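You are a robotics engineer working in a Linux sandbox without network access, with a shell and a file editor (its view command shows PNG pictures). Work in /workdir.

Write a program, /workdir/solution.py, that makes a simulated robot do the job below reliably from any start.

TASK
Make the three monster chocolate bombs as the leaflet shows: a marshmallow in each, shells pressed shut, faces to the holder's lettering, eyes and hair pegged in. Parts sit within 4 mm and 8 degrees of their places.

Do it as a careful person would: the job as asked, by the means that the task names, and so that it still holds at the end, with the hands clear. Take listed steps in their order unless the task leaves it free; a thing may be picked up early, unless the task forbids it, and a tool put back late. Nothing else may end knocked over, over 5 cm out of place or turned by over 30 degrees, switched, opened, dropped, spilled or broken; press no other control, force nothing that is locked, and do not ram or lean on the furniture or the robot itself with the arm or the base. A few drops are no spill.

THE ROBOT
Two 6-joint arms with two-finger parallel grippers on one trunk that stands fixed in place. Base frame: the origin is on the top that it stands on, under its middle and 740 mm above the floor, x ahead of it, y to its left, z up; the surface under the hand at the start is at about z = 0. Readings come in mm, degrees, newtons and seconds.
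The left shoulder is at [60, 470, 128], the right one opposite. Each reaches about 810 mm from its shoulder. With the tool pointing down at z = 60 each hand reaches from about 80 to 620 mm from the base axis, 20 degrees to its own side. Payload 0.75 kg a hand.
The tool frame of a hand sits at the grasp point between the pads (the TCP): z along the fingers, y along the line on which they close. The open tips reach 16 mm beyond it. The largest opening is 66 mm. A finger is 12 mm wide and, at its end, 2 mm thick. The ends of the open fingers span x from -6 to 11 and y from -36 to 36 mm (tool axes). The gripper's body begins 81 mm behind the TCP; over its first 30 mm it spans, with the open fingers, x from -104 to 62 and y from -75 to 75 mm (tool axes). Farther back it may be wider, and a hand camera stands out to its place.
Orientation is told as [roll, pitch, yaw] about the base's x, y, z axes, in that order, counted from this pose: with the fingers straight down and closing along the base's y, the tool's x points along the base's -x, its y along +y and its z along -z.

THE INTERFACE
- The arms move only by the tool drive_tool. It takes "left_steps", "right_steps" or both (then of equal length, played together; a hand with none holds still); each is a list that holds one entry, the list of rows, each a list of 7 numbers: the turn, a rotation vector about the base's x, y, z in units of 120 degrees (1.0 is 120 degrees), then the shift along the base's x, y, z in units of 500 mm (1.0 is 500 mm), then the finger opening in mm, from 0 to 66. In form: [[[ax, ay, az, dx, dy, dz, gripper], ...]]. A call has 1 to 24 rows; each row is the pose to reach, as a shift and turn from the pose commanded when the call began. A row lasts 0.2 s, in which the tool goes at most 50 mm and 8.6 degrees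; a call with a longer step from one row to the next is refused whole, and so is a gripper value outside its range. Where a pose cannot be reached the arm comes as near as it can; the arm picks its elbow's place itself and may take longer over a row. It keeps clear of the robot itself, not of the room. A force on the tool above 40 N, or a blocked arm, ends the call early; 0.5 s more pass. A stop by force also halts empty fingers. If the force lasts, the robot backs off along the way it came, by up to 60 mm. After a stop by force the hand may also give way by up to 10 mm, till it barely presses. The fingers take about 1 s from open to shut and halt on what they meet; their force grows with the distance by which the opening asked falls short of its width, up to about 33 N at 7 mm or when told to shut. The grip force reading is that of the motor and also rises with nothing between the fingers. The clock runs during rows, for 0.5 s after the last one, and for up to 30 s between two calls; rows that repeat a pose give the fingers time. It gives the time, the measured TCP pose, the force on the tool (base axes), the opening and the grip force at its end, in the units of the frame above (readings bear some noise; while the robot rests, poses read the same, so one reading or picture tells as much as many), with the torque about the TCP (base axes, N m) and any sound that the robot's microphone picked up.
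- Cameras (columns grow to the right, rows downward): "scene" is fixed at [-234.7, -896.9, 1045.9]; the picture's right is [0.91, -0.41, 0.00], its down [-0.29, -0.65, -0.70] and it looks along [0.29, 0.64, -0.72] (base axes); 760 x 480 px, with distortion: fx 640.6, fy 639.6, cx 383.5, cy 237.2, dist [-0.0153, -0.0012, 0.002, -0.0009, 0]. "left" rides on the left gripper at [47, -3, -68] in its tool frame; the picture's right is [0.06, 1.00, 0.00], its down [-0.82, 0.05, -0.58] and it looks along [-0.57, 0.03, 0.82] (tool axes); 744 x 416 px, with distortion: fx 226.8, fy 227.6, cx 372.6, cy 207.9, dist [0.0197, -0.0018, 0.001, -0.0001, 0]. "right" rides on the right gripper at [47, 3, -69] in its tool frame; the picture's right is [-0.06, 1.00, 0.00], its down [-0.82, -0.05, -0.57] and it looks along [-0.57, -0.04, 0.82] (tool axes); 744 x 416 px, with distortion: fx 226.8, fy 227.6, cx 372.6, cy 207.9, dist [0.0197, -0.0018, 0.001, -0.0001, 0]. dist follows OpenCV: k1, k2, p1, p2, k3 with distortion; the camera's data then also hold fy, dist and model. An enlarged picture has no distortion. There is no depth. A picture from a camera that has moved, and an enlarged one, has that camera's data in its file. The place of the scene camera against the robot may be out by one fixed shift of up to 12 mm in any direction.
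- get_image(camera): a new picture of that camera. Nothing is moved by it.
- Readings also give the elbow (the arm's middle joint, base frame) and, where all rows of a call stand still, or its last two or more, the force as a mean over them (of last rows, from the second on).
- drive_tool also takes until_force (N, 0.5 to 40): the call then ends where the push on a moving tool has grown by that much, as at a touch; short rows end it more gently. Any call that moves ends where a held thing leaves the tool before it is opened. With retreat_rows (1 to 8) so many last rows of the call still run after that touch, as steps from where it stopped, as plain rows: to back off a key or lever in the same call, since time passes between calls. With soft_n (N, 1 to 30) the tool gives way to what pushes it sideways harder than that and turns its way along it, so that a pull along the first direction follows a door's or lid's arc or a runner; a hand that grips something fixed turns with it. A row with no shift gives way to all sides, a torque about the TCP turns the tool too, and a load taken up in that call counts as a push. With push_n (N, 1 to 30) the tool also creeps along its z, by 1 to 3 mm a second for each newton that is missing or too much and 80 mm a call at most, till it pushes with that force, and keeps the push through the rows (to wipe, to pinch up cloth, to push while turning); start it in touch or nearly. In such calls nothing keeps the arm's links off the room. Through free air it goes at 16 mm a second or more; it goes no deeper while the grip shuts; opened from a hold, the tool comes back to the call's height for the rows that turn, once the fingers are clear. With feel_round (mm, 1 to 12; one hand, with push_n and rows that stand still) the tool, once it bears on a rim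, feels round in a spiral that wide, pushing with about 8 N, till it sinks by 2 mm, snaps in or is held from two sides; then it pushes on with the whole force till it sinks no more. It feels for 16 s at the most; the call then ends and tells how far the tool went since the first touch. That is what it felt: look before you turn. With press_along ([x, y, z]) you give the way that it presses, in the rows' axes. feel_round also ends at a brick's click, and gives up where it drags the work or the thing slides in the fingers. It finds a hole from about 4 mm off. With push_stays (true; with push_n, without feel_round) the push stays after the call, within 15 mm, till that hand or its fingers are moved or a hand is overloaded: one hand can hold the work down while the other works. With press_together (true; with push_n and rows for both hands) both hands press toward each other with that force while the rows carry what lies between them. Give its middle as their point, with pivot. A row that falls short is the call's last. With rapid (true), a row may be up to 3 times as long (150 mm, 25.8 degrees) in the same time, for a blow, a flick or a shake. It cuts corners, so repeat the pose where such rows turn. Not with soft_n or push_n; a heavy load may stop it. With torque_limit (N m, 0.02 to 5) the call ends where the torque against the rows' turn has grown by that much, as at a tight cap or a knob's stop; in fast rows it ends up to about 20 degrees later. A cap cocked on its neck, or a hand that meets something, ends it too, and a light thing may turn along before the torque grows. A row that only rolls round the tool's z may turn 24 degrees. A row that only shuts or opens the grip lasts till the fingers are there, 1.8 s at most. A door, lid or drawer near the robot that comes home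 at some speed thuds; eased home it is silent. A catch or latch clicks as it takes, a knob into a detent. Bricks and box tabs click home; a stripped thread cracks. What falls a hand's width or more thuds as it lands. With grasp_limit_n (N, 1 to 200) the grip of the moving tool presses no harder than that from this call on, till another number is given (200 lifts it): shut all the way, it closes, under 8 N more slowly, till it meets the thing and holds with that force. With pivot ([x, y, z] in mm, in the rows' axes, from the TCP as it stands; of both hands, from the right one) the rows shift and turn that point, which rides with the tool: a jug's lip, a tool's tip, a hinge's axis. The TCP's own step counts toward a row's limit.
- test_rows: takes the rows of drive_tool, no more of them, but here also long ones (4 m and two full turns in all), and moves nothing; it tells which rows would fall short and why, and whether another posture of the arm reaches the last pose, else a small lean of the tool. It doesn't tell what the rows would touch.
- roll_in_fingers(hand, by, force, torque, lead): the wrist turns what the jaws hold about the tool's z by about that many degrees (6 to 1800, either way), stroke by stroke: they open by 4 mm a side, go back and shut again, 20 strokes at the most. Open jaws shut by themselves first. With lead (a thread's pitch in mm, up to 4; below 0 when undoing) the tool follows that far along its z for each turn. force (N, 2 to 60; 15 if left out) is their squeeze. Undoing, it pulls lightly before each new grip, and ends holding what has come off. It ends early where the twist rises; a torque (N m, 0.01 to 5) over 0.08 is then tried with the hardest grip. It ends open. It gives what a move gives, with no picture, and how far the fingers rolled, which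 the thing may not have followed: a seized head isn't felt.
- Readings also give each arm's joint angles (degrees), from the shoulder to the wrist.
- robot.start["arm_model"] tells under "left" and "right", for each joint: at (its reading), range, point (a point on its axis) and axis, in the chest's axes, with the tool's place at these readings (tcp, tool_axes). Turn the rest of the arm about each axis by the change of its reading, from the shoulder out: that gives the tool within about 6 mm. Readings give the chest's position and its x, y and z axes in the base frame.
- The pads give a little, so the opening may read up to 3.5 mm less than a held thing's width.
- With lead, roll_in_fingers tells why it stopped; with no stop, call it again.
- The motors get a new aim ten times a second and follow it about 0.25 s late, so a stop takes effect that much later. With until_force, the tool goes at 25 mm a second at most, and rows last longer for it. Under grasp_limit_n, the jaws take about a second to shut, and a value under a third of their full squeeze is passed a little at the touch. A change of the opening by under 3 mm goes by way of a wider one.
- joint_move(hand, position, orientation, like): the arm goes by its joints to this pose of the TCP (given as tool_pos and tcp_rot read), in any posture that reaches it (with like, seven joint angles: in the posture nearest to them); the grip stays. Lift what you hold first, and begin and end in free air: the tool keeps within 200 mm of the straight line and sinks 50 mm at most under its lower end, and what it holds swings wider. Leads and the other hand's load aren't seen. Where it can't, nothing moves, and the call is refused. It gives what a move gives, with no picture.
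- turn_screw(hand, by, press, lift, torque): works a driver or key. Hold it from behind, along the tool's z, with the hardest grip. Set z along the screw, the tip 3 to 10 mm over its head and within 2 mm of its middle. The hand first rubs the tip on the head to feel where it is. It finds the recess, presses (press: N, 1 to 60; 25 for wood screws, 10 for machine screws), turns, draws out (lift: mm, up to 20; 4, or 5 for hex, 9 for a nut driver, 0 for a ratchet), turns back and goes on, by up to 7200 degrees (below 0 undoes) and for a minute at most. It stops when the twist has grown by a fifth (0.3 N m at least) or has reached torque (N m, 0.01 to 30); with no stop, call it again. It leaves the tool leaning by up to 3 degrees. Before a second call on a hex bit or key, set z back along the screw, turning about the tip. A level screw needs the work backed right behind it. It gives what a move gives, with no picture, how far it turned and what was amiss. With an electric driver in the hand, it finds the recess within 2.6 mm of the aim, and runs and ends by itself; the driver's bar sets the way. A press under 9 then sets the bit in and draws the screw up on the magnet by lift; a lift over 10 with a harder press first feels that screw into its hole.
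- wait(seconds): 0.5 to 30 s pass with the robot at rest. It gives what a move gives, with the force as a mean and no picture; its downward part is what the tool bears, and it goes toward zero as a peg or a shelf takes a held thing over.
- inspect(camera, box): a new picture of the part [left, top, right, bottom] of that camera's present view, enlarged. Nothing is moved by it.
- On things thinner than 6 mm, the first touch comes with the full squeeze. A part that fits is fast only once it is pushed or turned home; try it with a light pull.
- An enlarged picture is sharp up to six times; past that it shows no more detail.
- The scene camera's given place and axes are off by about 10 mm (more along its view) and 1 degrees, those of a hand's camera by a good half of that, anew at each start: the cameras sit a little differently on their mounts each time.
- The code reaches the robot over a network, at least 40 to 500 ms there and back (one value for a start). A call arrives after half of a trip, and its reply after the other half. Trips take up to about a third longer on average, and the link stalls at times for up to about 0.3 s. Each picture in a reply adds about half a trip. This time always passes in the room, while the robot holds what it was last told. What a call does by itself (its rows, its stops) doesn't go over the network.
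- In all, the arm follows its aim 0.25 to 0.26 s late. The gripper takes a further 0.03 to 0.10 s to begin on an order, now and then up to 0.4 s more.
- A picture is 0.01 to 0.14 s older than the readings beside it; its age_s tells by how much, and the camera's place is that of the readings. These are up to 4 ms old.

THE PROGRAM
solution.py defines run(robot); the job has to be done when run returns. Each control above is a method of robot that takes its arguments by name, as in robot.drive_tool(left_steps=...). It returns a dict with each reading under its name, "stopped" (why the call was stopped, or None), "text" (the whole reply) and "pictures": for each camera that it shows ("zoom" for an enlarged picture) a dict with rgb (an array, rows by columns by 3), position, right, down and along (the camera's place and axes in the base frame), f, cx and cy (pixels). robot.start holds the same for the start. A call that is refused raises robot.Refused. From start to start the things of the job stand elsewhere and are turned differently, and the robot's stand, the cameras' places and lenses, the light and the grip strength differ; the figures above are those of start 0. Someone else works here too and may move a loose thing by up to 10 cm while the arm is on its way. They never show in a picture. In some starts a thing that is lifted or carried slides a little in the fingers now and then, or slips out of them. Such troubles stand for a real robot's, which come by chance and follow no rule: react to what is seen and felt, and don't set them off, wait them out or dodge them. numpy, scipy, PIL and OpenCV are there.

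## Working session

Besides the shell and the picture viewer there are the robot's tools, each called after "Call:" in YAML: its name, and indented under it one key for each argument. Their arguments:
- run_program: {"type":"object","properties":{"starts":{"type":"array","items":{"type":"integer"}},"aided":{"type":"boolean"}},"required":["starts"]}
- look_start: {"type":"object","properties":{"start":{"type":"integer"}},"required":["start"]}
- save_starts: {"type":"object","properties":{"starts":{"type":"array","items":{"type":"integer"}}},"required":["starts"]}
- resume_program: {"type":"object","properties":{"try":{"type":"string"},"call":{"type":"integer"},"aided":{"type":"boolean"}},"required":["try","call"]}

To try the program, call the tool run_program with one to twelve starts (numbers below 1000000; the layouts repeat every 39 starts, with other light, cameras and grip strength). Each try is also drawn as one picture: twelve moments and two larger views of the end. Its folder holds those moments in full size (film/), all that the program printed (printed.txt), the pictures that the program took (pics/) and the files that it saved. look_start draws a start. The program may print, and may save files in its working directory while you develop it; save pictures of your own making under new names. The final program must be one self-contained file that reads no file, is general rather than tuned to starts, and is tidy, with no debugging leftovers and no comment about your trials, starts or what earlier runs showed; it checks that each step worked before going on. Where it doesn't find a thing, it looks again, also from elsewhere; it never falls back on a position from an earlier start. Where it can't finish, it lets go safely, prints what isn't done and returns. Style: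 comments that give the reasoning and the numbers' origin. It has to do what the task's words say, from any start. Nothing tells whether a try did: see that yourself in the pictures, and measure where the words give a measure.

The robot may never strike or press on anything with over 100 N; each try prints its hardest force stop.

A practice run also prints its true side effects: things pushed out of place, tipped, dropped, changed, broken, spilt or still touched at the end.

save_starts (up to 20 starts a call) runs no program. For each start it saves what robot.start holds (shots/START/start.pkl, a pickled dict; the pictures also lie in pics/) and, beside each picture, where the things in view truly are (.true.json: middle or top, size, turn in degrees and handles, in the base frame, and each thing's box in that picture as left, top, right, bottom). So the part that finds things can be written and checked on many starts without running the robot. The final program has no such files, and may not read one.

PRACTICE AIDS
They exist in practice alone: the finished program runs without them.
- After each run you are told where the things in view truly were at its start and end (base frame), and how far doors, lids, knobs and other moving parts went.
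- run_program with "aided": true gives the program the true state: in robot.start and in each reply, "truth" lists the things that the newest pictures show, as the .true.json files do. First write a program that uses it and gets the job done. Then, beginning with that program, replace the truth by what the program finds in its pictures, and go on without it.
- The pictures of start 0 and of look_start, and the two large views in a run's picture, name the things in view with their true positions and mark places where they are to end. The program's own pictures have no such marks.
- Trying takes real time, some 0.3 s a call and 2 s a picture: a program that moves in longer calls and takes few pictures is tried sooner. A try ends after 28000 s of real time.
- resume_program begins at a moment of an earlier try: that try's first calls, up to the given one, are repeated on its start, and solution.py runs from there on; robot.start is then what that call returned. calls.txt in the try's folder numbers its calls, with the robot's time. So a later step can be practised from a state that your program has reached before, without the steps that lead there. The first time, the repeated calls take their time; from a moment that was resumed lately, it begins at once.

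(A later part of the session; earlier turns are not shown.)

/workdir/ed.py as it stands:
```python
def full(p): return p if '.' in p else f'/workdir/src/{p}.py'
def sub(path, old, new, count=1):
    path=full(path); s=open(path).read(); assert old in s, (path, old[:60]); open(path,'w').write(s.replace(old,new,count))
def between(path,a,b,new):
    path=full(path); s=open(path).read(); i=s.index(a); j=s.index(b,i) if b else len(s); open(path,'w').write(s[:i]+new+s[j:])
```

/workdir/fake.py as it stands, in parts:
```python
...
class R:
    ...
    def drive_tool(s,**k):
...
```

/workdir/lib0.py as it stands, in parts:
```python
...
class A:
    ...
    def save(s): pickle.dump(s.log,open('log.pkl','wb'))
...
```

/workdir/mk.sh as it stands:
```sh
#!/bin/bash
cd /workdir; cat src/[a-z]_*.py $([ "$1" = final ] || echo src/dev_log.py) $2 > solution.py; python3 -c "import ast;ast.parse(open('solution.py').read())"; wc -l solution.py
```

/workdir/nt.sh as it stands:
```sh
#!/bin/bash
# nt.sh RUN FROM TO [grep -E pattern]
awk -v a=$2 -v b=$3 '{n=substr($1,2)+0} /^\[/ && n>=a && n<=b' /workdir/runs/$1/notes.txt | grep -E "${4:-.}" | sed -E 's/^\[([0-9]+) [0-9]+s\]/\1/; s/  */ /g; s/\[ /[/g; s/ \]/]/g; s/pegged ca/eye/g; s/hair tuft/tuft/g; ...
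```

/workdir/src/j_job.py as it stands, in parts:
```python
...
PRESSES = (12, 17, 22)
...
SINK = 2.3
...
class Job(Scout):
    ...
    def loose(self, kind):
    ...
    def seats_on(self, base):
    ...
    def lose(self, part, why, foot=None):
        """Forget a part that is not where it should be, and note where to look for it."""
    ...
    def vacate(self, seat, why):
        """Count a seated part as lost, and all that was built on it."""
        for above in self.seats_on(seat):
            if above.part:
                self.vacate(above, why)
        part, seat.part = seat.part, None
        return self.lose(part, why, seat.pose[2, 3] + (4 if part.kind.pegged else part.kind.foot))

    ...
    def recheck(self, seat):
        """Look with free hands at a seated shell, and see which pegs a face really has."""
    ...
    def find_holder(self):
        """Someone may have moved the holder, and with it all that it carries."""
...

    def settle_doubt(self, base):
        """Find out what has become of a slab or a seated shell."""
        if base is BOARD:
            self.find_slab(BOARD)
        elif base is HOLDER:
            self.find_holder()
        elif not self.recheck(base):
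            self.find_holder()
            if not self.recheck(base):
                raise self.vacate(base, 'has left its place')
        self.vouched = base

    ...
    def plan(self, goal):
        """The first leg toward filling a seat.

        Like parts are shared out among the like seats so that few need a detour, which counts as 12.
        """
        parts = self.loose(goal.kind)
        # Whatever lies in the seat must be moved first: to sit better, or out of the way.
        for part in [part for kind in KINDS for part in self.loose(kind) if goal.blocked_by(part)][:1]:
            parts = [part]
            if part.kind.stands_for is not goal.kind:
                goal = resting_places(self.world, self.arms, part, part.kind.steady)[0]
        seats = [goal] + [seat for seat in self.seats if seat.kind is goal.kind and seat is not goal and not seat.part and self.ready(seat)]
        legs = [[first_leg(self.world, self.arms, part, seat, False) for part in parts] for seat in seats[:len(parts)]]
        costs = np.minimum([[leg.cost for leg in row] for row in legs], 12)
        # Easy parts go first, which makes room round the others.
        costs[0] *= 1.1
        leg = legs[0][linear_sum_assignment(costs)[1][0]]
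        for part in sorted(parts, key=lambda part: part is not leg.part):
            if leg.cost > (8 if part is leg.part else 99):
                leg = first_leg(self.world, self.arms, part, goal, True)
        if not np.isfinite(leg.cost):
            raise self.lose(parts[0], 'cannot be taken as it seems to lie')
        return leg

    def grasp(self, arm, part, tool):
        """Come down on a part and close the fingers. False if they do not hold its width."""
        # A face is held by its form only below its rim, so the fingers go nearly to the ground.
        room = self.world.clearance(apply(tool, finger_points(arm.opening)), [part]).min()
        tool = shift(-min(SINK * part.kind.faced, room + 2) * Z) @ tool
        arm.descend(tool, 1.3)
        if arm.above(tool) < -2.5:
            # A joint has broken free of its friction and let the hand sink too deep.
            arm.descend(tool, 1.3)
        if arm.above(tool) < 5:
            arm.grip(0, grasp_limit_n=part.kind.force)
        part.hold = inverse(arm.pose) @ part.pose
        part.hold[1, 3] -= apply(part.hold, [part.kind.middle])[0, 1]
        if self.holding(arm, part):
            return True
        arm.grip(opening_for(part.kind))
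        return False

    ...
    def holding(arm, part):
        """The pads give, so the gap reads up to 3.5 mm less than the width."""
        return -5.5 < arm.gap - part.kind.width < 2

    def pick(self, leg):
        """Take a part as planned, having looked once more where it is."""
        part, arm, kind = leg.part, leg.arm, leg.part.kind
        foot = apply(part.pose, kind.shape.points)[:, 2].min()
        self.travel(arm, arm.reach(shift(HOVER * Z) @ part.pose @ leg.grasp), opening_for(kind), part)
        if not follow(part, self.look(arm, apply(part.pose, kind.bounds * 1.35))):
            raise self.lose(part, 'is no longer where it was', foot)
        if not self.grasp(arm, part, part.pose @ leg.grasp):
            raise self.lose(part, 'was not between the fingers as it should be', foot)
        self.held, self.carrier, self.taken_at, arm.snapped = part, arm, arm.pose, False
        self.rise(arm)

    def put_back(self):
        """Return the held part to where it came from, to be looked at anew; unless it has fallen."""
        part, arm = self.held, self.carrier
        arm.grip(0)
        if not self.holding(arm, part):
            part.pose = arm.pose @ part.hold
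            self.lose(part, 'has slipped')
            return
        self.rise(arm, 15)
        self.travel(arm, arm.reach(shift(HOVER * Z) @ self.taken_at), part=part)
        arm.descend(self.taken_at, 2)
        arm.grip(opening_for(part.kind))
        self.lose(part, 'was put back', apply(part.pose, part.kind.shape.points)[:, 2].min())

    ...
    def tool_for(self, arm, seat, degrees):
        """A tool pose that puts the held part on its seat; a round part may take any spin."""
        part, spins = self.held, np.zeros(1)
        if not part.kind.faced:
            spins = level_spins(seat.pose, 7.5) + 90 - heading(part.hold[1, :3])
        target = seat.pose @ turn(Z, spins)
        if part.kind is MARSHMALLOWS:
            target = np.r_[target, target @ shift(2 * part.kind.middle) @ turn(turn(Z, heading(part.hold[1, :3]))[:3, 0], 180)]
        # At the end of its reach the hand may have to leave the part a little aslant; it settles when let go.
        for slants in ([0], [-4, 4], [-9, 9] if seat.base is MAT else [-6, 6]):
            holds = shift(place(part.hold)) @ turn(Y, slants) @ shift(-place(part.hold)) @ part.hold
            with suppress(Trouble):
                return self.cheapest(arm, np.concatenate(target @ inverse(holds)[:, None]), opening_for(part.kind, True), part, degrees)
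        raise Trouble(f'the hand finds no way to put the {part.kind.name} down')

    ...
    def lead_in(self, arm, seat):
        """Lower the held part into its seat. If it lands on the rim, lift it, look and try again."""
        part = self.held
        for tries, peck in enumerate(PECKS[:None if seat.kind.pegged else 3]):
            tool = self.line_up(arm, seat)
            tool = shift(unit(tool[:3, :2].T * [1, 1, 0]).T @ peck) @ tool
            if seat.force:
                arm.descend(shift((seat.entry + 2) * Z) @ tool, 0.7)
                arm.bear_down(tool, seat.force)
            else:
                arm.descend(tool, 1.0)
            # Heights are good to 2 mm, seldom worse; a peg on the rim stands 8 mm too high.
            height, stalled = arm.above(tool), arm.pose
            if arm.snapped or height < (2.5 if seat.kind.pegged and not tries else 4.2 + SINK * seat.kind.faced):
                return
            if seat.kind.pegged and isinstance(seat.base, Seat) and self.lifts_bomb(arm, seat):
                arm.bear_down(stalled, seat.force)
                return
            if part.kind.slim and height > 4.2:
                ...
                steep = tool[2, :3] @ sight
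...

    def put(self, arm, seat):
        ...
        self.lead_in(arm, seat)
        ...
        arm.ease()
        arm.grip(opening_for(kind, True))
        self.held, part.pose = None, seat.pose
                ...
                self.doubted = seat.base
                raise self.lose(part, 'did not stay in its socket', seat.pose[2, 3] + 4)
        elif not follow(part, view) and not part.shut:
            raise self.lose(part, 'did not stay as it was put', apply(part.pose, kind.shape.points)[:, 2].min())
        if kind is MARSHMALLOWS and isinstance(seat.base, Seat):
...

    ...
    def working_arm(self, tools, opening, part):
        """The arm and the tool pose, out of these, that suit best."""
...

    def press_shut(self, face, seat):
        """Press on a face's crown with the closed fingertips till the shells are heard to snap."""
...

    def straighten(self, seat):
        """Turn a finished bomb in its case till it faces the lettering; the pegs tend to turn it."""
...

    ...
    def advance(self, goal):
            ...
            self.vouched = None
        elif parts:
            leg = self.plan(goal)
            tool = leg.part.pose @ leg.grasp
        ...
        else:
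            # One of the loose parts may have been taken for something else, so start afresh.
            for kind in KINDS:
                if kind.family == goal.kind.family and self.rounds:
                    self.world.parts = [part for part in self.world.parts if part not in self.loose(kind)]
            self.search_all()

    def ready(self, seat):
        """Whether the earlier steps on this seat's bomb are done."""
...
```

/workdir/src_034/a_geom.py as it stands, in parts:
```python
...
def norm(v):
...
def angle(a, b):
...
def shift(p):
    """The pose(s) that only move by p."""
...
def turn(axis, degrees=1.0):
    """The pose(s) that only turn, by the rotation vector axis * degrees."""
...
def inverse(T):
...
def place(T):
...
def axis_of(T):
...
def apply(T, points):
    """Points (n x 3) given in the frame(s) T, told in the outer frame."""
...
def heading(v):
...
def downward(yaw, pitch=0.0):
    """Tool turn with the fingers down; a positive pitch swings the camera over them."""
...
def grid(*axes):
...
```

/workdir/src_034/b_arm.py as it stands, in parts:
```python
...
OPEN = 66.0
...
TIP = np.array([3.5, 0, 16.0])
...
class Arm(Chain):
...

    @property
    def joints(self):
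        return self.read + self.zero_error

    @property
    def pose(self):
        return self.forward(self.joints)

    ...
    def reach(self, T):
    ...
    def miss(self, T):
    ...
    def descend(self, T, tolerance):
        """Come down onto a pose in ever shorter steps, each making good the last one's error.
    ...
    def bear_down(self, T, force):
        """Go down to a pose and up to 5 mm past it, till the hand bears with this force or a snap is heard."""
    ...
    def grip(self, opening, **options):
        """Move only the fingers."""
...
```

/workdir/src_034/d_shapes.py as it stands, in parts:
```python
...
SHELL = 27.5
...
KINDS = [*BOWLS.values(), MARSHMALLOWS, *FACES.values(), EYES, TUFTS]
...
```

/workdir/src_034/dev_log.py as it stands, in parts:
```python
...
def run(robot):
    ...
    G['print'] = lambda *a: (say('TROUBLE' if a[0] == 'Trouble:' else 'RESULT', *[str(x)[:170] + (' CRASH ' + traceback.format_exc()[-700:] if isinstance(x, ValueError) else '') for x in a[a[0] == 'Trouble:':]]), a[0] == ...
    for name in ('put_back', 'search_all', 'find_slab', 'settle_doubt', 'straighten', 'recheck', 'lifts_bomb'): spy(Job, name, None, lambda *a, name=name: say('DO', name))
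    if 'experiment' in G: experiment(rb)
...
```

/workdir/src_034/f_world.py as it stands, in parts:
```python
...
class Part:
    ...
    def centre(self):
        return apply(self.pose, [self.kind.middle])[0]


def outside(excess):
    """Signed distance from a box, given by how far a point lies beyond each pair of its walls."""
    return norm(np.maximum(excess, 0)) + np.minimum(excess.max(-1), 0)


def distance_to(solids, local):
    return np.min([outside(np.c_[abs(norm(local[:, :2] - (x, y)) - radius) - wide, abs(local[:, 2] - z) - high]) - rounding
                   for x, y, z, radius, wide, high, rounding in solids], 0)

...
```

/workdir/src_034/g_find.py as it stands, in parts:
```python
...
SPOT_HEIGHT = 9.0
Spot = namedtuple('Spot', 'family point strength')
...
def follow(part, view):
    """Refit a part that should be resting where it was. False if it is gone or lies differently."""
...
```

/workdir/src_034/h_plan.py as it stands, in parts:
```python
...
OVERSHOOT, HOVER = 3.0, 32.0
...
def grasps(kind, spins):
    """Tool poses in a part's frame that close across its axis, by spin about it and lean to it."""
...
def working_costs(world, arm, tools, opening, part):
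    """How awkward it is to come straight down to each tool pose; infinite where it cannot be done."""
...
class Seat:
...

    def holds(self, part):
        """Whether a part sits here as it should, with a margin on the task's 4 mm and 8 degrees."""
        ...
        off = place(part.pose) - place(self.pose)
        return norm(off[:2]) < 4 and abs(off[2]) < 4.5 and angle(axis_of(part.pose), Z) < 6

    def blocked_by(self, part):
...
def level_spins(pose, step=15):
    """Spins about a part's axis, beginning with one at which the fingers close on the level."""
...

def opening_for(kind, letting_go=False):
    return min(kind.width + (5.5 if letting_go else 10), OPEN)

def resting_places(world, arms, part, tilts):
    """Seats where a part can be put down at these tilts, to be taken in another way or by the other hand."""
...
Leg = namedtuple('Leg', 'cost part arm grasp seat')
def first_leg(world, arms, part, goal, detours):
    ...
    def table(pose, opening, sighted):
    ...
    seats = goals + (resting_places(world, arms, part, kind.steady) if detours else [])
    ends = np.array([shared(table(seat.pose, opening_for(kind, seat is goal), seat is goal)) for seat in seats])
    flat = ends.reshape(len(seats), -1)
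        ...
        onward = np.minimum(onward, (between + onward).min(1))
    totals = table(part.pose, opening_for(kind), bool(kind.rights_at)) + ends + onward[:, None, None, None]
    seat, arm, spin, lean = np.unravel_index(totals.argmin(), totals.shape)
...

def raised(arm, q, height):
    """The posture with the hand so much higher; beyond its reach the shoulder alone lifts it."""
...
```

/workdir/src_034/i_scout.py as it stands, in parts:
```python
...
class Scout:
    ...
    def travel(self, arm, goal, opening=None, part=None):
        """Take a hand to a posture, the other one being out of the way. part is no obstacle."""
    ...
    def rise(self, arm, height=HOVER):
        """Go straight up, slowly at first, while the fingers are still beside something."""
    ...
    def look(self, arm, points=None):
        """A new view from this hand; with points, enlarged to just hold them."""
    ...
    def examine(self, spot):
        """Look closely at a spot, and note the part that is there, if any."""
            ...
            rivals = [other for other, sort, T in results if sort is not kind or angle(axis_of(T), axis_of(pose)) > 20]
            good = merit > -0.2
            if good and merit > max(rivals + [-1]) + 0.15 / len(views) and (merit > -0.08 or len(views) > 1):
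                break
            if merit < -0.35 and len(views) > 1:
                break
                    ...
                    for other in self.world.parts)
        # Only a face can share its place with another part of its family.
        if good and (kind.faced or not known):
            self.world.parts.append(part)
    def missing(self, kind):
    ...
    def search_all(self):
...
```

```bash
cd /workdir && cat > e4.py <<'EOF'
from ed import *
sub('f_world','''        return apply(self.pose, [self.kind.middle])[0]
''','''        return apply(self.pose, [self.kind.middle])[0]

    @property
    def bottom(self):
        return apply(self.pose, self.kind.shape.points)[:, 2].min()

    @property
    def span(self):
        """Its size along the line on which the fingers close."""
        return np.ptp(apply(self.hold, self.kind.shape.points)[:, 1])
''')
sub('h_plan','''def opening_for(kind, letting_go=False):
    return min(kind.width + (5.5 if letting_go else 10), OPEN)''','''def opening_for(width, letting_go=False):
    return min(width + (5.5 if letting_go else 10), OPEN)''')
sub('h_plan','opening_for(kind, seat is goal)','opening_for(kind.width, seat is goal)')
sub('h_plan','opening_for(kind), bool','opening_for(kind.width), bool')
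sub('h_plan','''def raised(arm, q, height):''','''def endwise_leg(world, arm, part):
    """For a lying part beside which no finger fits: it is taken by its two ends and laid down in the open."""
    kind = part.kind
    holds = shift(kind.middle) @ downward(*grid(level_spins(part.pose), [-90, 90]).T) @ turn(Z, 90) @ shift(OVERSHOOT * Z - TIP)

    def costs(pose):
        return working_costs(world, arm, pose @ holds, opening_for(kind.top), part)
    seat = min(resting_places(world, [arm, arm], part, [90]), key=lambda seat: costs(seat.pose).min())
    return Leg(costs(part.pose).min() + costs(seat.pose).min(), part, arm, holds[costs(part.pose).argmin()], seat)


def raised(arm, q, height):''')
sub('h_plan','''        return norm(off[:2]) < 4 and abs(off[2]) < 4.5 and angle(axis_of(part.pose), Z) < 6
''','''        return norm(off[:2]) < 4 and abs(off[2]) < 4.5 and angle(axis_of(part.pose), Z) < (5 if part.kind.faced else 6)

    def cocks(self, part):
        """Whether a face is nearly on its bottom shell, but rides on the rim with one side of its lip."""
        return part.kind.faced and norm(place(part.pose) - place(self.pose)) < 9 and angle(axis_of(part.pose), Z) < 25
''')
sub('h_plan','''    def holds(self, part):''','''    @property
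    def bottom(self):
        """The height of the lowest that can be seen of a part in this seat."""
        return self.pose[2, 3] + (4 if self.kind.pegged else self.kind.foot)

    def holds(self, part):''')
J='j_job'
sub(J,'seat.pose[2, 3] + (4 if part.kind.pegged else part.kind.foot))','seat.bottom)')
sub(J,"seat.pose[2, 3] + 4)","seat.bottom)")
sub(J,'''        foot = apply(part.pose, kind.shape.points)[:, 2].min()
        self.travel(arm, arm.reach(shift(HOVER * Z) @ part.pose @ leg.grasp), opening_for(kind), part)''','''        foot, part.hold = part.bottom, inverse(leg.grasp)
        self.travel(arm, arm.reach(shift(HOVER * Z) @ part.pose @ leg.grasp), opening_for(part.span), part)''')
sub(J,"apply(part.pose, part.kind.shape.points)[:, 2].min())","part.bottom)")
sub(J,"apply(part.pose, kind.shape.points)[:, 2].min())","part.bottom)")
sub(J,'arm.grip(opening_for(part.kind))','arm.grip(opening_for(part.span))',2)
sub(J,'opening_for(part.kind, True)','opening_for(part.span, True)')
sub(J,'opening_for(kind, True)','opening_for(part.span, True)')
sub(J,'arm.gap - part.kind.width < 2','arm.gap - part.span < 2')
sub(J,'''        if not np.isfinite(leg.cost):
            raise self.lose(parts[0]''','''        if not np.isfinite(leg.cost) and parts[0].kind.slim:
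            leg = min((endwise_leg(self.world, arm, part) for arm in self.arms for part in parts), key=lambda leg: leg.cost)
        if not np.isfinite(leg.cost):
            raise self.lose(parts[0]''')
sub(J,'''            if arm.snapped or height < (2.5 if seat.kind.pegged and not tries else 4.2 + SINK * seat.kind.faced):
                return
''','''            low = height < (2.5 if seat.kind.pegged and not tries else 4.2 + SINK * seat.kind.faced)
            # A face's lip has 2 mm of play; much farther aside, it rides on the rim.
            if arm.snapped or low and not (seat.kind.faced and norm(arm.miss(tool)[:2]) > 3.2):
                return
''')
between(J,'    def press_shut(','    def straighten(','''    def hover_over(self, face, tools, opening):
        """Take a hand above the best of these tool poses. Returns it, and that pose as it sees the face from there."""
        arm, tool = self.working_arm(tools, opening, face)
        self.travel(arm, arm.reach(shift(HOVER * Z) @ tool), opening)
        before = place(face.pose)
        if not follow(face, self.look(arm, apply(face.pose, face.kind.bounds * 1.2))):
            self.world.mishaps.append(tool)
            raise self.lose(face, 'is not as it was put', face.bottom)
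        return arm, shift(place(face.pose) - before) @ tool

    def press_shut(self, face, seat):
        """Press on a face's crown with the closed fingertips till the shells are heard to snap."""
        turns = downward(*grid(np.arange(0, 360, 15), np.arange(-30, 31, 10)).T)
        for force in PRESSES:
            if face.shut:
                break
            arm, tool = self.hover_over(face, shift(place(face.pose) + (SHELL + 0.5) * Z) @ turns @ shift(-TIP), 2)
            if not seat.holds(face):
                break
            arm.snapped = False
            arm.descend(shift(3 * Z) @ tool, 1.0)
            arm.bear_down(tool, force)
            self.rise(arm)
            # Shells that sit flush after the hardest press have snapped unheard.
            face.shut = arm.snapped or (force == PRESSES[-1] and place(face.pose)[2] < place(seat.pose)[2] + 1.5)
        return face.shut

    def square_up(self, face, seat):
        """Squeeze a cocked face and its bottom shell along the way that it leans, so that its lip drops in."""
        seat.tries += 1
        local = inverse(seat.pose) @ face.pose
        spins = heading(axis_of(local)) + grid([-90, 90], [-30, -15, 0, 15, 30]).sum(1)
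        arm, tool = self.hover_over(face, shift(place(face.pose) - place(seat.pose)) @ seat.pose @ grasps(face.kind, spins), OPEN)
        self.grasp(arm, face, shift((seat.pose[2, 3] - face.pose[2, 3]) * Z) @ tool)
        arm.grip(OPEN)
        self.rise(arm)
        face.pose = seat.pose @ turn(Z, heading(local[:3, 0]))
        if not follow(face, self.look(arm, apply(face.pose, face.kind.bounds * 1.35))):
            raise self.lose(face, 'did not drop into place', seat.bottom)

''')
sub(J,'''    def settle_doubt(self, base):''','''    def search_seats(self, kind):
        """Look for a missing part in the empty seats of its size, which the wide views leave out."""
        for seat in self.seats:
            if self.missing(kind) and not seat.part and self.ready(seat) and seat.kind.width == kind.width:
                self.examine(Spot(kind.family, np.r_[seat.pose[:2, 3], seat.bottom + SPOT_HEIGHT], 1))

    def capped(self, seat):
        """Whether a loose face lies on the shell in this seat, and hides it."""
        lid = self.seats_on(seat)[-1]
        if lid.kind.faced:
            self.search_seats(lid.kind)
        return lid.kind.faced and any(lid.blocked_by(face) for face in self.loose(lid.kind))

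    def settle_doubt(self, base):''')
sub(J,'''            if not self.recheck(base):
                raise self.vacate''','''            if not self.recheck(base) and not self.capped(base):
                raise self.vacate''')
sub(J,'''        elif parts:
            leg = self.plan(goal)''','''        elif parts and goal.cocks(parts[0]) and goal.tries < 5:
            self.square_up(parts[0], goal)
        elif parts:
            leg = self.plan(goal)''')
sub(J,'''        else:
            # One of the loose parts may have been taken for something else, so start afresh.
            for kind in KINDS:
                if kind.family == goal.kind.family and self.rounds:
                    self.world.parts = [part for part in self.world.parts if part not in self.loose(kind)]
            self.search_all()
''','''        else:
            self.look_for(goal.kind)

    def look_for(self, wanted):
        """Search the holder for a missing part, then all the table."""
        self.find_holder()
        self.search_seats(wanted)
        if self.loose(wanted):
            return
        # One of the loose parts may have been taken for something else, so start afresh.
        for kind in KINDS:
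            if kind.family == wanted.family and self.rounds:
                self.world.parts = [part for part in self.world.parts if part not in self.loose(kind)]
        self.search_all()
''')
S='i_scout'
sub(S,'''            good = merit > -0.2
            if good and merit > max(rivals + [-1]) + 0.15 / len(views) and (merit > -0.08 or len(views) > 1):
                break
''','''            if merit > max(rivals + [-1]) + 0.15 / len(views) and merit > 0.04 - 0.12 * len(views):
                break
''')
sub(S,'''        # Only a face can share its place with another part of its family.
        if good and''','''        # Shadows and holes reach a merit of -0.35. Only a face can share its place with a part of its family.
        if merit > -0.3 and''')
sub('dev_log',"'recheck', 'lifts_bomb')","'recheck', 'lifts_bomb', 'square_up', 'search_seats')")
EOF
python3 e4.py && ./mk.sh && echo "034_start79 374" > resume.txt; sed -n 370,378p runs/034_start79/calls.txt; cat exp/flip.py
```

```text
2344 solution.py
370 647.7 s drive_tool
371 648.9 s drive_tool
372 650.4 s drive_tool
373 652.4 s drive_tool
374 652.6 s inspect
375 658.5 s drive_tool
376 660.2 s drive_tool
377 664.1 s drive_tool
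378 664.2 s inspect

def flip_build(job, old=Job.build):
    say = job.robot.say
    for kind, shape, grip in ((FACES['green'], DOMES['green'], (4,) * 5), (BOWLS['orange'], BOWLS['orange'].shape, (20,) * 5), (FACES['purple'], DOMES['purple'], (4,) * 5)):
        part = next(p for p in job.world.parts if p.kind is kind)
        part.kind = kind.overturned(shape, (0,), grip, 135 - 10 * kind.faced); part.kind.usual = .8
        part.kind.name = kind.name
        try:
            job.recover()
            leg = first_leg(job.world, job.arms, part, None, False)
            say('FLIP', kind.name, leg.cost, desc(leg.seat.pose))
            job.pick(leg); job.tip_over(leg.arm, leg.seat); job.recover()
        except Trouble as t:
            say('FLIP failed', t); part.kind = kind; job.upset = True
    job.seats = job.seats[:9]
    return old(job)
Job.build = flip_build
Job.straighten = lambda job, seat: True
def some(job, family, old=Job.lacking): return old(job, family)
```

Call:
resume_program:
  try: "034_start79"
  call: 374
  aided: true

```text
start 79: the program ran to its end; ended at 1160 s after 277 calls; force stops 0; side effects: none; picture: runs/035_start79/film.png
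truly, at the start (base frame, mm): case holder middle [328.0, 23.0, 26.0], turned 18.0 degrees; green bottom shell middle [122.0, 154.0, 18.0], turned -110.0 degrees; large marshmallow middle [491.0, -230.0, 10.0], turned 41.0 degrees; pegged candy eye middle [184.0, -222.0, 21.0], turned 175.0 degrees; pegged candy eye middle [328.0, -335.0, 21.0], turned -85.0 degrees; hair tuft middle [366.0, -90.0, 24.0], turned 80.0 degrees; orange bottom shell middle [314.0, 292.0, 24.0], turned -34.0 degrees; large marshmallow middle [274.0, -116.0, 22.0], turned -154.0 degrees; pegged candy eye middle [455.0, -172.0, 21.0], turned 120.0 degrees; pegged candy eye middle [350.0, -154.0, 21.0], turned 13.0 degrees; hair tuft middle [149.0, -249.0, 24.0], turned 58.0 degrees; purple bottom shell middle [301.0, 391.0, 24.0], turned 13.0 degrees; large marshmallow middle [459.0, -352.0, 22.0], turned -52.0 degrees; pegged candy eye middle [156.0, 10.0, 21.0], turned -53.0 degrees; hair tuft middle [146.0, -136.0, 24.0], turned 63.0 degrees; green face shell middle [428.0, 380.0, 29.0], turned -168.0 degrees
truly, at the end (base frame, mm): case holder middle [311.0, -31.0, 26.0], turned 17.0 degrees; green bottom shell middle [230.0, -57.0, 38.0], turned -89.0 degrees; pegged candy eye middle [386.0, -12.0, 78.0], turned 100.0 degrees; pegged candy eye middle [322.0, -32.0, 78.0], turned -57.0 degrees; hair tuft middle [226.0, -44.0, 81.0], turned 100.0 degrees; orange bottom shell middle [312.0, -31.0, 38.0], turned -52.0 degrees; pegged candy eye middle [223.0, -63.0, 78.0], turned -177.0 degrees; pegged candy eye middle [240.0, -58.0, 78.0], turned 12.0 degrees; hair tuft middle [309.0, -18.0, 81.0], turned 42.0 degrees; purple bottom shell middle [394.0, -5.0, 38.0], turned -109.0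 degrees; pegged candy eye middle [404.0, -7.0, 78.0], turned 56.0 degrees; pegged candy eye middle [304.0, -37.0, 78.0], turned 44.0 degrees; hair tuft middle [390.0, 8.0, 81.0], turned 78.0 degrees; green face shell middle [230.0, -57.0, 60.0], turned 18.0 degrees; orange face shell middle [312.0, -31.0, 60.0], turned 17.0 degrees; purple face shell middle [394.0, -5.0, 60.0], turned 16.0 degrees
All three bombs are made.
VERDICT off (2.2, 'tuft') tilt 0 yaws [0, -2, -1] unseen 3 troubles 0
```

```bash
cd /workdir && W=200 ./nt.sh 035_start79 374 410; echo "034_start91 722" > resume.txt
```

```text
374 calibrated [array([-0.89, -0.49, 0.18, 2.45, 1.81, -0.12]), array([-0.9 , -0.05, -0.24, 3.2 , 1.87, -2.38])] [305.5 -30.1 24] tilt 0.0@0 yaw 17 [294.1 8.1 12] tilt 0.0@0 yaw 0 [268 -239.3 25] tilt
374 DO square_up
376 truth mm[393 -5 45] t0 y45; pB[393 -5 38] t0 y-110;
376 follow pF 0.62 ok moved [0.4 0 0.7 -3.9 0.2 3.4] [388.2 -7.9 53.4] tilt 10.8@110 yaw -72
380 descend 4 miss [0 0.7 -0.7] rot 0.3 F [-2 4 1]
381 grip 54.2
384 truth mm[394 -8 45] t0 y45; pB[394 -7 38] t0 y-109;
384 follow pF 0.52 ok moved [2.3 -2.8 2 -4.4 -1.3 0.5] [388.1 -9.3 52.1] tilt 4.6@107 yaw -75
386 truth mm[394 -8 45] t0 y45; pB[394 -7 38] t0 y-109;
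386 follow pF 0.62 ok moved [-0.3 -0.8 1.7 -2.3 0.5 0.4] [387.8 -10 53.8] tilt 6.7@98 yaw -75
386 DO square_up
388 truth mm[394 -8 45] t0 y45; pB[394 -7 38] t0 y-109;
388 follow pF 0.7 ok moved [0.1 0 -0.2 -0.1 -0.2 0] [387.9 -10 53.7] tilt 6.8@99 yaw -75
391 descend 3 miss [-0.7 -0.1 0.3] rot 0.3 F [1 0 1]
392 grip 54.0
395 truth mm[394 -8 45] t0 y45; pB[393 -8 38] t0 y-109;
395 follow pF 0.69 ok moved [1.7 -2 0.2 0.2 -0.9 0.7] [387.4 -8.5 50.3] tilt 0.9@-164 yaw -74
397 truth mm[394 -8 45] t0 y45; pB[393 -8 38] t0 y-109;
397 follow pF 0.77 ok moved [0.1 0.3 0.2 -0.5 1 -0.6] [387.5 -8.1 50.5] tilt 0.3@68 yaw -75
400 descend 3 miss [-0.1 0.5 -1.1] rot 0.3 F [1 -1 2]
401 TEXT ['heard: snap']
401 bear 12 miss [0.3 -0.7 -1.5] gap 2.7 0>1.4/2 SNAP
402 PLAN eye [344 -153 21] tilt 0 cost 0 right lean 0 to goal [233.9 -56 71.6] tilt 0.7@170 yaw -72 12.1s
407 truth eye[350 -154 21] t0 y13;
407 follow eye 0.98 ok moved [0.6 0.1 -0.6 -0.2 -0.5 0] [344.9 -153.4 11.9] tilt 0.5@155 yaw 18
410 descend 3 miss [-1 -0.3 0.2] rot 0.4 F [2 1 2]
```

Call:
resume_program:
  try: "034_start91"
  call: 722
  aided: true

```text
start 91: the program ran to its end; ended at 1471 s after 107 calls; force stops 1, the hardest at 40 N; side effects: none; picture: runs/036_start91/film.png
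truly, at the start (base frame, mm): case holder middle [268.0, 23.0, 26.0], turned -70.0 degrees; green bottom shell middle [381.0, 304.0, 24.0], turned -152.0 degrees; large marshmallow middle [355.0, -168.0, 22.0], turned -13.0 degrees; pegged candy eye middle [431.0, -57.0, 21.0], turned -103.0 degrees; pegged candy eye middle [257.0, -332.0, 21.0], turned 100.0 degrees; hair tuft middle [125.0, -175.0, 12.0], turned -84.0 degrees; orange bottom shell middle [410.0, 156.0, 24.0], turned 36.0 degrees; large marshmallow middle [318.0, -339.0, 22.0], turned 149.0 degrees; pegged candy eye middle [513.0, -289.0, 9.0], turned -79.0 degrees; pegged candy eye middle [155.0, -255.0, 21.0], turned 36.0 degrees; hair tuft middle [273.0, -416.0, 12.0], turned -94.0 degrees; purple bottom shell middle [104.0, 176.0, 12.0], turned 11.0 degrees; pegged candy eye middle [188.0, -334.0, 21.0], turned -17.0 degrees; pegged candy eye middle [118.0, -26.0, 9.0], turned 125.0 degrees; hair tuft middle [270.0, -339.0, 24.0], turned 162.0 degrees; green face shell middle [479.0, 332.0, 24.0], turned 89.0 degrees
truly, at the end (base frame, mm): case holder middle [268.0, 23.0, 26.0], turned -70.0 degrees; green bottom shell middle [239.0, 103.0, 38.0], turned -152.0 degrees; pegged candy eye middle [262.0, 30.0, 78.0], turned -119.0 degrees; pegged candy eye middle [290.0, -47.0, 78.0], turned 18.0 degrees; hair tuft middle [309.0, -51.0, 81.0], turned -113.0 degrees; orange bottom shell middle [269.0, 22.0, 38.0], turned 37.0 degrees; pegged candy eye middle [296.0, -65.0, 78.0], turned -81.0 degrees; pegged candy eye middle [268.0, 12.0, 78.0], turned 15.0 degrees; hair tuft middle [252.0, 107.0, 81.0], turned 120.0 degrees; pegged candy eye middle [232.0, 110.0, 78.0], turned -48.0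 degrees; pegged candy eye middle [239.0, 93.0, 78.0], turned -159.0 degrees; hair tuft middle [282.0, 27.0, 81.0], turned 66.0 degrees; green face shell middle [239.0, 103.0, 60.0], turned -70.0 degrees; orange face shell middle [269.0, 22.0, 60.0], turned -70.0 degrees; purple face shell middle [297.0, -55.0, 60.0], turned -70.0 degrees
All three bombs are made.
VERDICT off (85.0, 'marsh') tilt 0 yaws [0, -1, -2] unseen 1 troubles 0
```

```bash
cd /workdir && W=200 ./nt.sh 036_start91 722 830 | grep -v "truth *$" | cut -c1-170 | head -60; cat > exp/stop.py <<'EOF'

def run(robot):
    from PIL import Image
    def shot(name):
        r = robot.inspect(camera='right', box=[222, 150, 522, 318]); Image.fromarray(r['pictures']['zoom']['rgb']).save(name)
    r = robot.drive_tool(right_steps=[[[0, 0, 0, 0, 0, 0, 0]] * 3], grasp_limit_n=30)
    print('\n'.join(l for l in r['text'].split('\n') if not l.startswith(('left', 'chest', 'truth')))[:900]); shot('b.png')
EOF
```

```text
722 calibrated [array([-0.22, 0.12, -0.32, -0.14, 1.89, 1.34]), array([0.69, -0.22, -0.3 , -1.28, 0.24, -2.03])] [266.1 23.7 24] tilt 0.0@0 yaw -70 [298.5 8.6 12] tilt 0.
722 PLAN tuft [119 -190 7] tilt 90 cost 0 right lean 0 via [413.7 -340.8 19.3] tilt 90.0@-0 yaw -0 3.7s
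725 truth tuft[120 -190 8] t90 y-15;
725 follow tuft 0.63 ok moved [1.2 0.3 0.6 0.2 -0 2.1] [123.3 -178.9 8.1] tilt 90.2@-103 yaw 162
728 descend 3 miss [0.7 0.8 -0.7] rot 0.6 F [0 -0 1]
729 grip 22.0
734 truth tuft[421 -356 43] t91 y91;
734 hold tuft 0.77 ok gap 22 moved [0.5 0.8 -0.7 0.1 -2 -1.1] [410.5 -353.5 44.8] tilt 89.7@-1 yaw -59
738 descend 4 miss [-0.5 -0.6 -1.8] rot 0.6 F [-0 -0 5] 0>-0.0/5
742 truth tuft[424 -345 19] t90 y90;
742 follow tuft 0.74 ok moved [-1 -2.8 1.3 0 -0.6 0.6] [412.7 -343.6 20.6] tilt 89.4@1 yaw 1
742 PLAN tuft [424 -343 21] tilt 89 cost 9.4 right lean 1 via [185.2 -91.9 19.3] tilt 90.0@180 yaw 180 2.3s
744 truth tuft[424 -345 19] t90 y90;
744 follow tuft 0.76 ok moved [0.2 0.1 -1.5 0 -0.3 -0.5] [412.9 -343.5 19.3] tilt 89.7@0 yaw 5
748 descend 4 miss [0.3 -0.2 2] rot 1.3 F [1 -1 1]
749 grip 13.5
753 truth tuft[161 -89 48] t88 y-91;
753 hold tuft 0.73 ok gap 13.5 moved [0.1 -0 -0.3 -0.1 1.3 -0.4] [171.2 -88.6 46.4] tilt 87.9@180 yaw 154
756 descend 3 miss [0.2 -0.1 0.4] rot 0.6 F [-1 1 1]
760 truth tuft[174 -93 19] t90 y-88;
760 follow tuft 0.58 ok moved [0.3 -1.6 3 -0 0.1 2.6] [185.5 -93.5 22.4] tilt 89.9@-177 yaw -163
760 PLAN tuft [174 -94 22] tilt 90 cost 4.7 left lean 37 to goal [307.5 -49.2 68.6] tilt 0.5@64 yaw -158 0.3s
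764 truth tuft[174 -93 19] t90 y-88;
764 follow tuft 0.68 ok moved [-1.8 0.2 -3.7 -0 -0.3 -3.1] [183.7 -93.3 18.7] tilt 90.3@180 yaw -6
769 descend 5 miss [0.2 0.7 -1.3] rot 1.4 F [-1 -4 -1]
770 grip 13.3
774 truth mm[296 -56 45] t0 y-14; eye[289 -48 78] t0 y21; tuft[354 -10 114] t1 y-102; pB[297 -56 38] t0 y81;
774 hold tuft 0.66 ok gap 13.3 moved [0.5 0.5 -0.3 -0.6 0.1 -0] [351.5 -9.2 104.1] tilt 0.9@27 yaw -138
774 base pF 0.73 ok moved [-0.4 -0.2 -1 -0.4 0.8 0.3] [294.7 -54.6 48.5] tilt 0.9@23 yaw -158
779 descend 5 miss [-0.1 -0.3 1.8] rot 1.7 F [1 -1 1]
783 bear 6 miss [-0.5 0.4 -1] gap 13.3 0>-2.5/1 0>1.4/0 3>0.8/8 0>0.1/3 
787 truth mm[296 -56 45] t0 y-11; eye[289 -48 78] t0 y25; tuft[309 -50 81] t0 y-106; eye[297 -66 78] t0 y-75; pB[297 -56 38] t0 y85;
787 covered tuft True
787 DO find_slab
793 slab 0.85 moved [-0.1 0 0 0 0 0]
793 DO straighten
793 DO recheck
795 truth gB[239 103 38] t0 y-152; tuft[252 107 81] t0 y120; eye[232 110 78] t0 y-48; eye[239 93 78] t0 y-159; gF[239 103 60] t0 y-70;
795 base gF 0.89 ok moved [-0.3 -0.4 -1.4 -0.5 0.4 -0.3] [237 102.9 48.7] tilt 0.6@50 yaw -159
795 covered eye True
795 covered eye True
795 covered tuft True
795 DO straighten
795 DO recheck
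797 truth eye[260 28 78] t0 y-112; oB[268 21 38] t0 y44; mm[267 22 45] t0 y158; eye[269 11 78] t0 y22; tuft[280 28 81] t0 y74;
797 base oF 0.84 ok moved [-0.2 -0.2 -1.5 -0.6 0.6 -0.3] [266.2 21.9 49.2] tilt 0.8@43 yaw -153
797 covered eye True
797 covered eye True
797 covered tuft True
799 truth eye[260 28 78] t0 y-112; oB[268 21 38] t0 y44; mm[267 22 45] t0 y158; eye[269 11 78] t0 y22; tuft[280 28 81] t0 y74;
799 base oF 0.85 ok moved [-0.4 0.2 -1.7 -0.6 1.2 -0.1] [265.8 22.1 49] tilt 1.3@27 yaw -153
803 descend 4 miss [0.2 -0.5 1.4] rot 0.6 F [1 -2 2]
804 grip 54.3
807 DO recheck
809 truth eye[262 30 78] t0 y-119; oB[269 22 38] t0 y37; mm[268 23 45] t0 y151; eye[268 12 78] t0 y15; tuft[282 27 81] t0 y66;
809 base oF 0.87 ok moved [0.9 -0.4 -1.3 -0.7 1.6 0.2] [266.7 22.7 49.4] tilt 1.7@23 yaw -160
809 covered eye True
809 covered eye True
809 covered tuft True
809 DO straighten
```

```bash
cd /workdir && cat > exp/stop.py <<'EOF'

def run(robot):
    from PIL import Image
    def shot(name):
        r = robot.inspect(camera='right', box=[222, 130, 522, 298]); Image.fromarray(r['pictures']['zoom']['rgb']).save(name)
    shot('a.png')
    r = robot.drive_tool(right_steps=[[[0, 0, 0, 0, 0, 0, 0]] * 3], grasp_limit_n=30)
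    print('\n'.join(l for l in r['text'].split('\n') if not l.startswith(('left', 'chest', 'truth')))[:900]); shot('b.png')
EOF
./mk.sh dev exp/stop.py
```

```text
2352 solution.py
```

Call:
resume_program:
  try: "034_start91"
  call: 578

```text
start 91: the program ran to its end; ended at 996 s after 3 calls; force stops 0; side effects: mb hair green is still touched; picture: runs/037_start91/film.png
truly, at the start (base frame, mm): case holder middle [268.0, 23.0, 26.0], turned -70.0 degrees; green bottom shell middle [381.0, 304.0, 24.0], turned -152.0 degrees; large marshmallow middle [355.0, -168.0, 22.0], turned -13.0 degrees; pegged candy eye middle [431.0, -57.0, 21.0], turned -103.0 degrees; pegged candy eye middle [257.0, -332.0, 21.0], turned 100.0 degrees; hair tuft middle [125.0, -175.0, 12.0], turned -84.0 degrees; orange bottom shell middle [410.0, 156.0, 24.0], turned 36.0 degrees; large marshmallow middle [318.0, -339.0, 22.0], turned 149.0 degrees; pegged candy eye middle [513.0, -289.0, 9.0], turned -79.0 degrees; pegged candy eye middle [155.0, -255.0, 21.0], turned 36.0 degrees; hair tuft middle [273.0, -416.0, 12.0], turned -94.0 degrees; purple bottom shell middle [104.0, 176.0, 12.0], turned 11.0 degrees; pegged candy eye middle [188.0, -334.0, 21.0], turned -17.0 degrees; pegged candy eye middle [118.0, -26.0, 9.0], turned 125.0 degrees; hair tuft middle [270.0, -339.0, 24.0], turned 162.0 degrees; green face shell middle [479.0, 332.0, 24.0], turned 89.0 degrees
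truly, at the end (base frame, mm): case holder middle [268.0, 23.0, 26.0], turned -70.0 degrees; green bottom shell middle [239.0, 103.0, 38.0], turned -152.0 degrees; large marshmallow middle [296.0, -56.0, 45.0], turned -14.0 degrees; pegged candy eye middle [260.0, 28.0, 78.0], turned -112.0 degrees; pegged candy eye middle [289.0, -48.0, 78.0], turned 21.0 degrees; hair tuft middle [125.0, -176.0, 12.0], turned -85.0 degrees; orange bottom shell middle [268.0, 21.0, 38.0], turned 43.0 degrees; pegged candy eye middle [296.0, -66.0, 78.0], turned -78.0 degrees; pegged candy eye middle [268.0, 12.0, 78.0], turned 24.0 degrees; hair tuft middle [252.0, 107.0, 81.0], turned 120.0 degrees; pegged candy eye middle [232.0, 110.0, 78.0], turned -48.0 degrees; pegged candy eye middle [239.0, 93.0, 78.0], turned -159.0 degrees; hair tuft middle [277.0, -356.0, 20.0], turned -154.0 degrees; green face shell middle [239.0, 103.0, 60.0], turned -70.0 degrees; orange face shell middle [268.0, 21.0, 60.0], turned -63.0 degrees; purple face shell middle [297.0, -56.0, 60.0], turned -67.0 degrees
clock: 995.6
right_tool_pos: [120.4, -176.6, 24.4]
right_tcp_rot: [0.3, -1.0, 165.2]
right_contact_force: [0.7, -1.2, 3.4]
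right_mean force: [0.2, -0.38, 2.42]
right_ft_torque: [0.08, -0.01, 0.01]
right_finger_gap: 13.5
right_gripper_force: 32.6
right_joint angles: [77.7, 3.3, 0.0, 128.5, 1.2, 48.5, -88.4]
right_elbow: [75.4, -393.2, 426.5]
right joints allow a turn about the tool's z of: [260.0, -80.0]
```

```bash
cd /workdir && ./mk.sh && rm -rf src_038 && cp -r src src_038 && df -h /workdir | tail -1
```

```text
2344 solution.py
/dev/vda        252G  7.6G   74G  10% /
```

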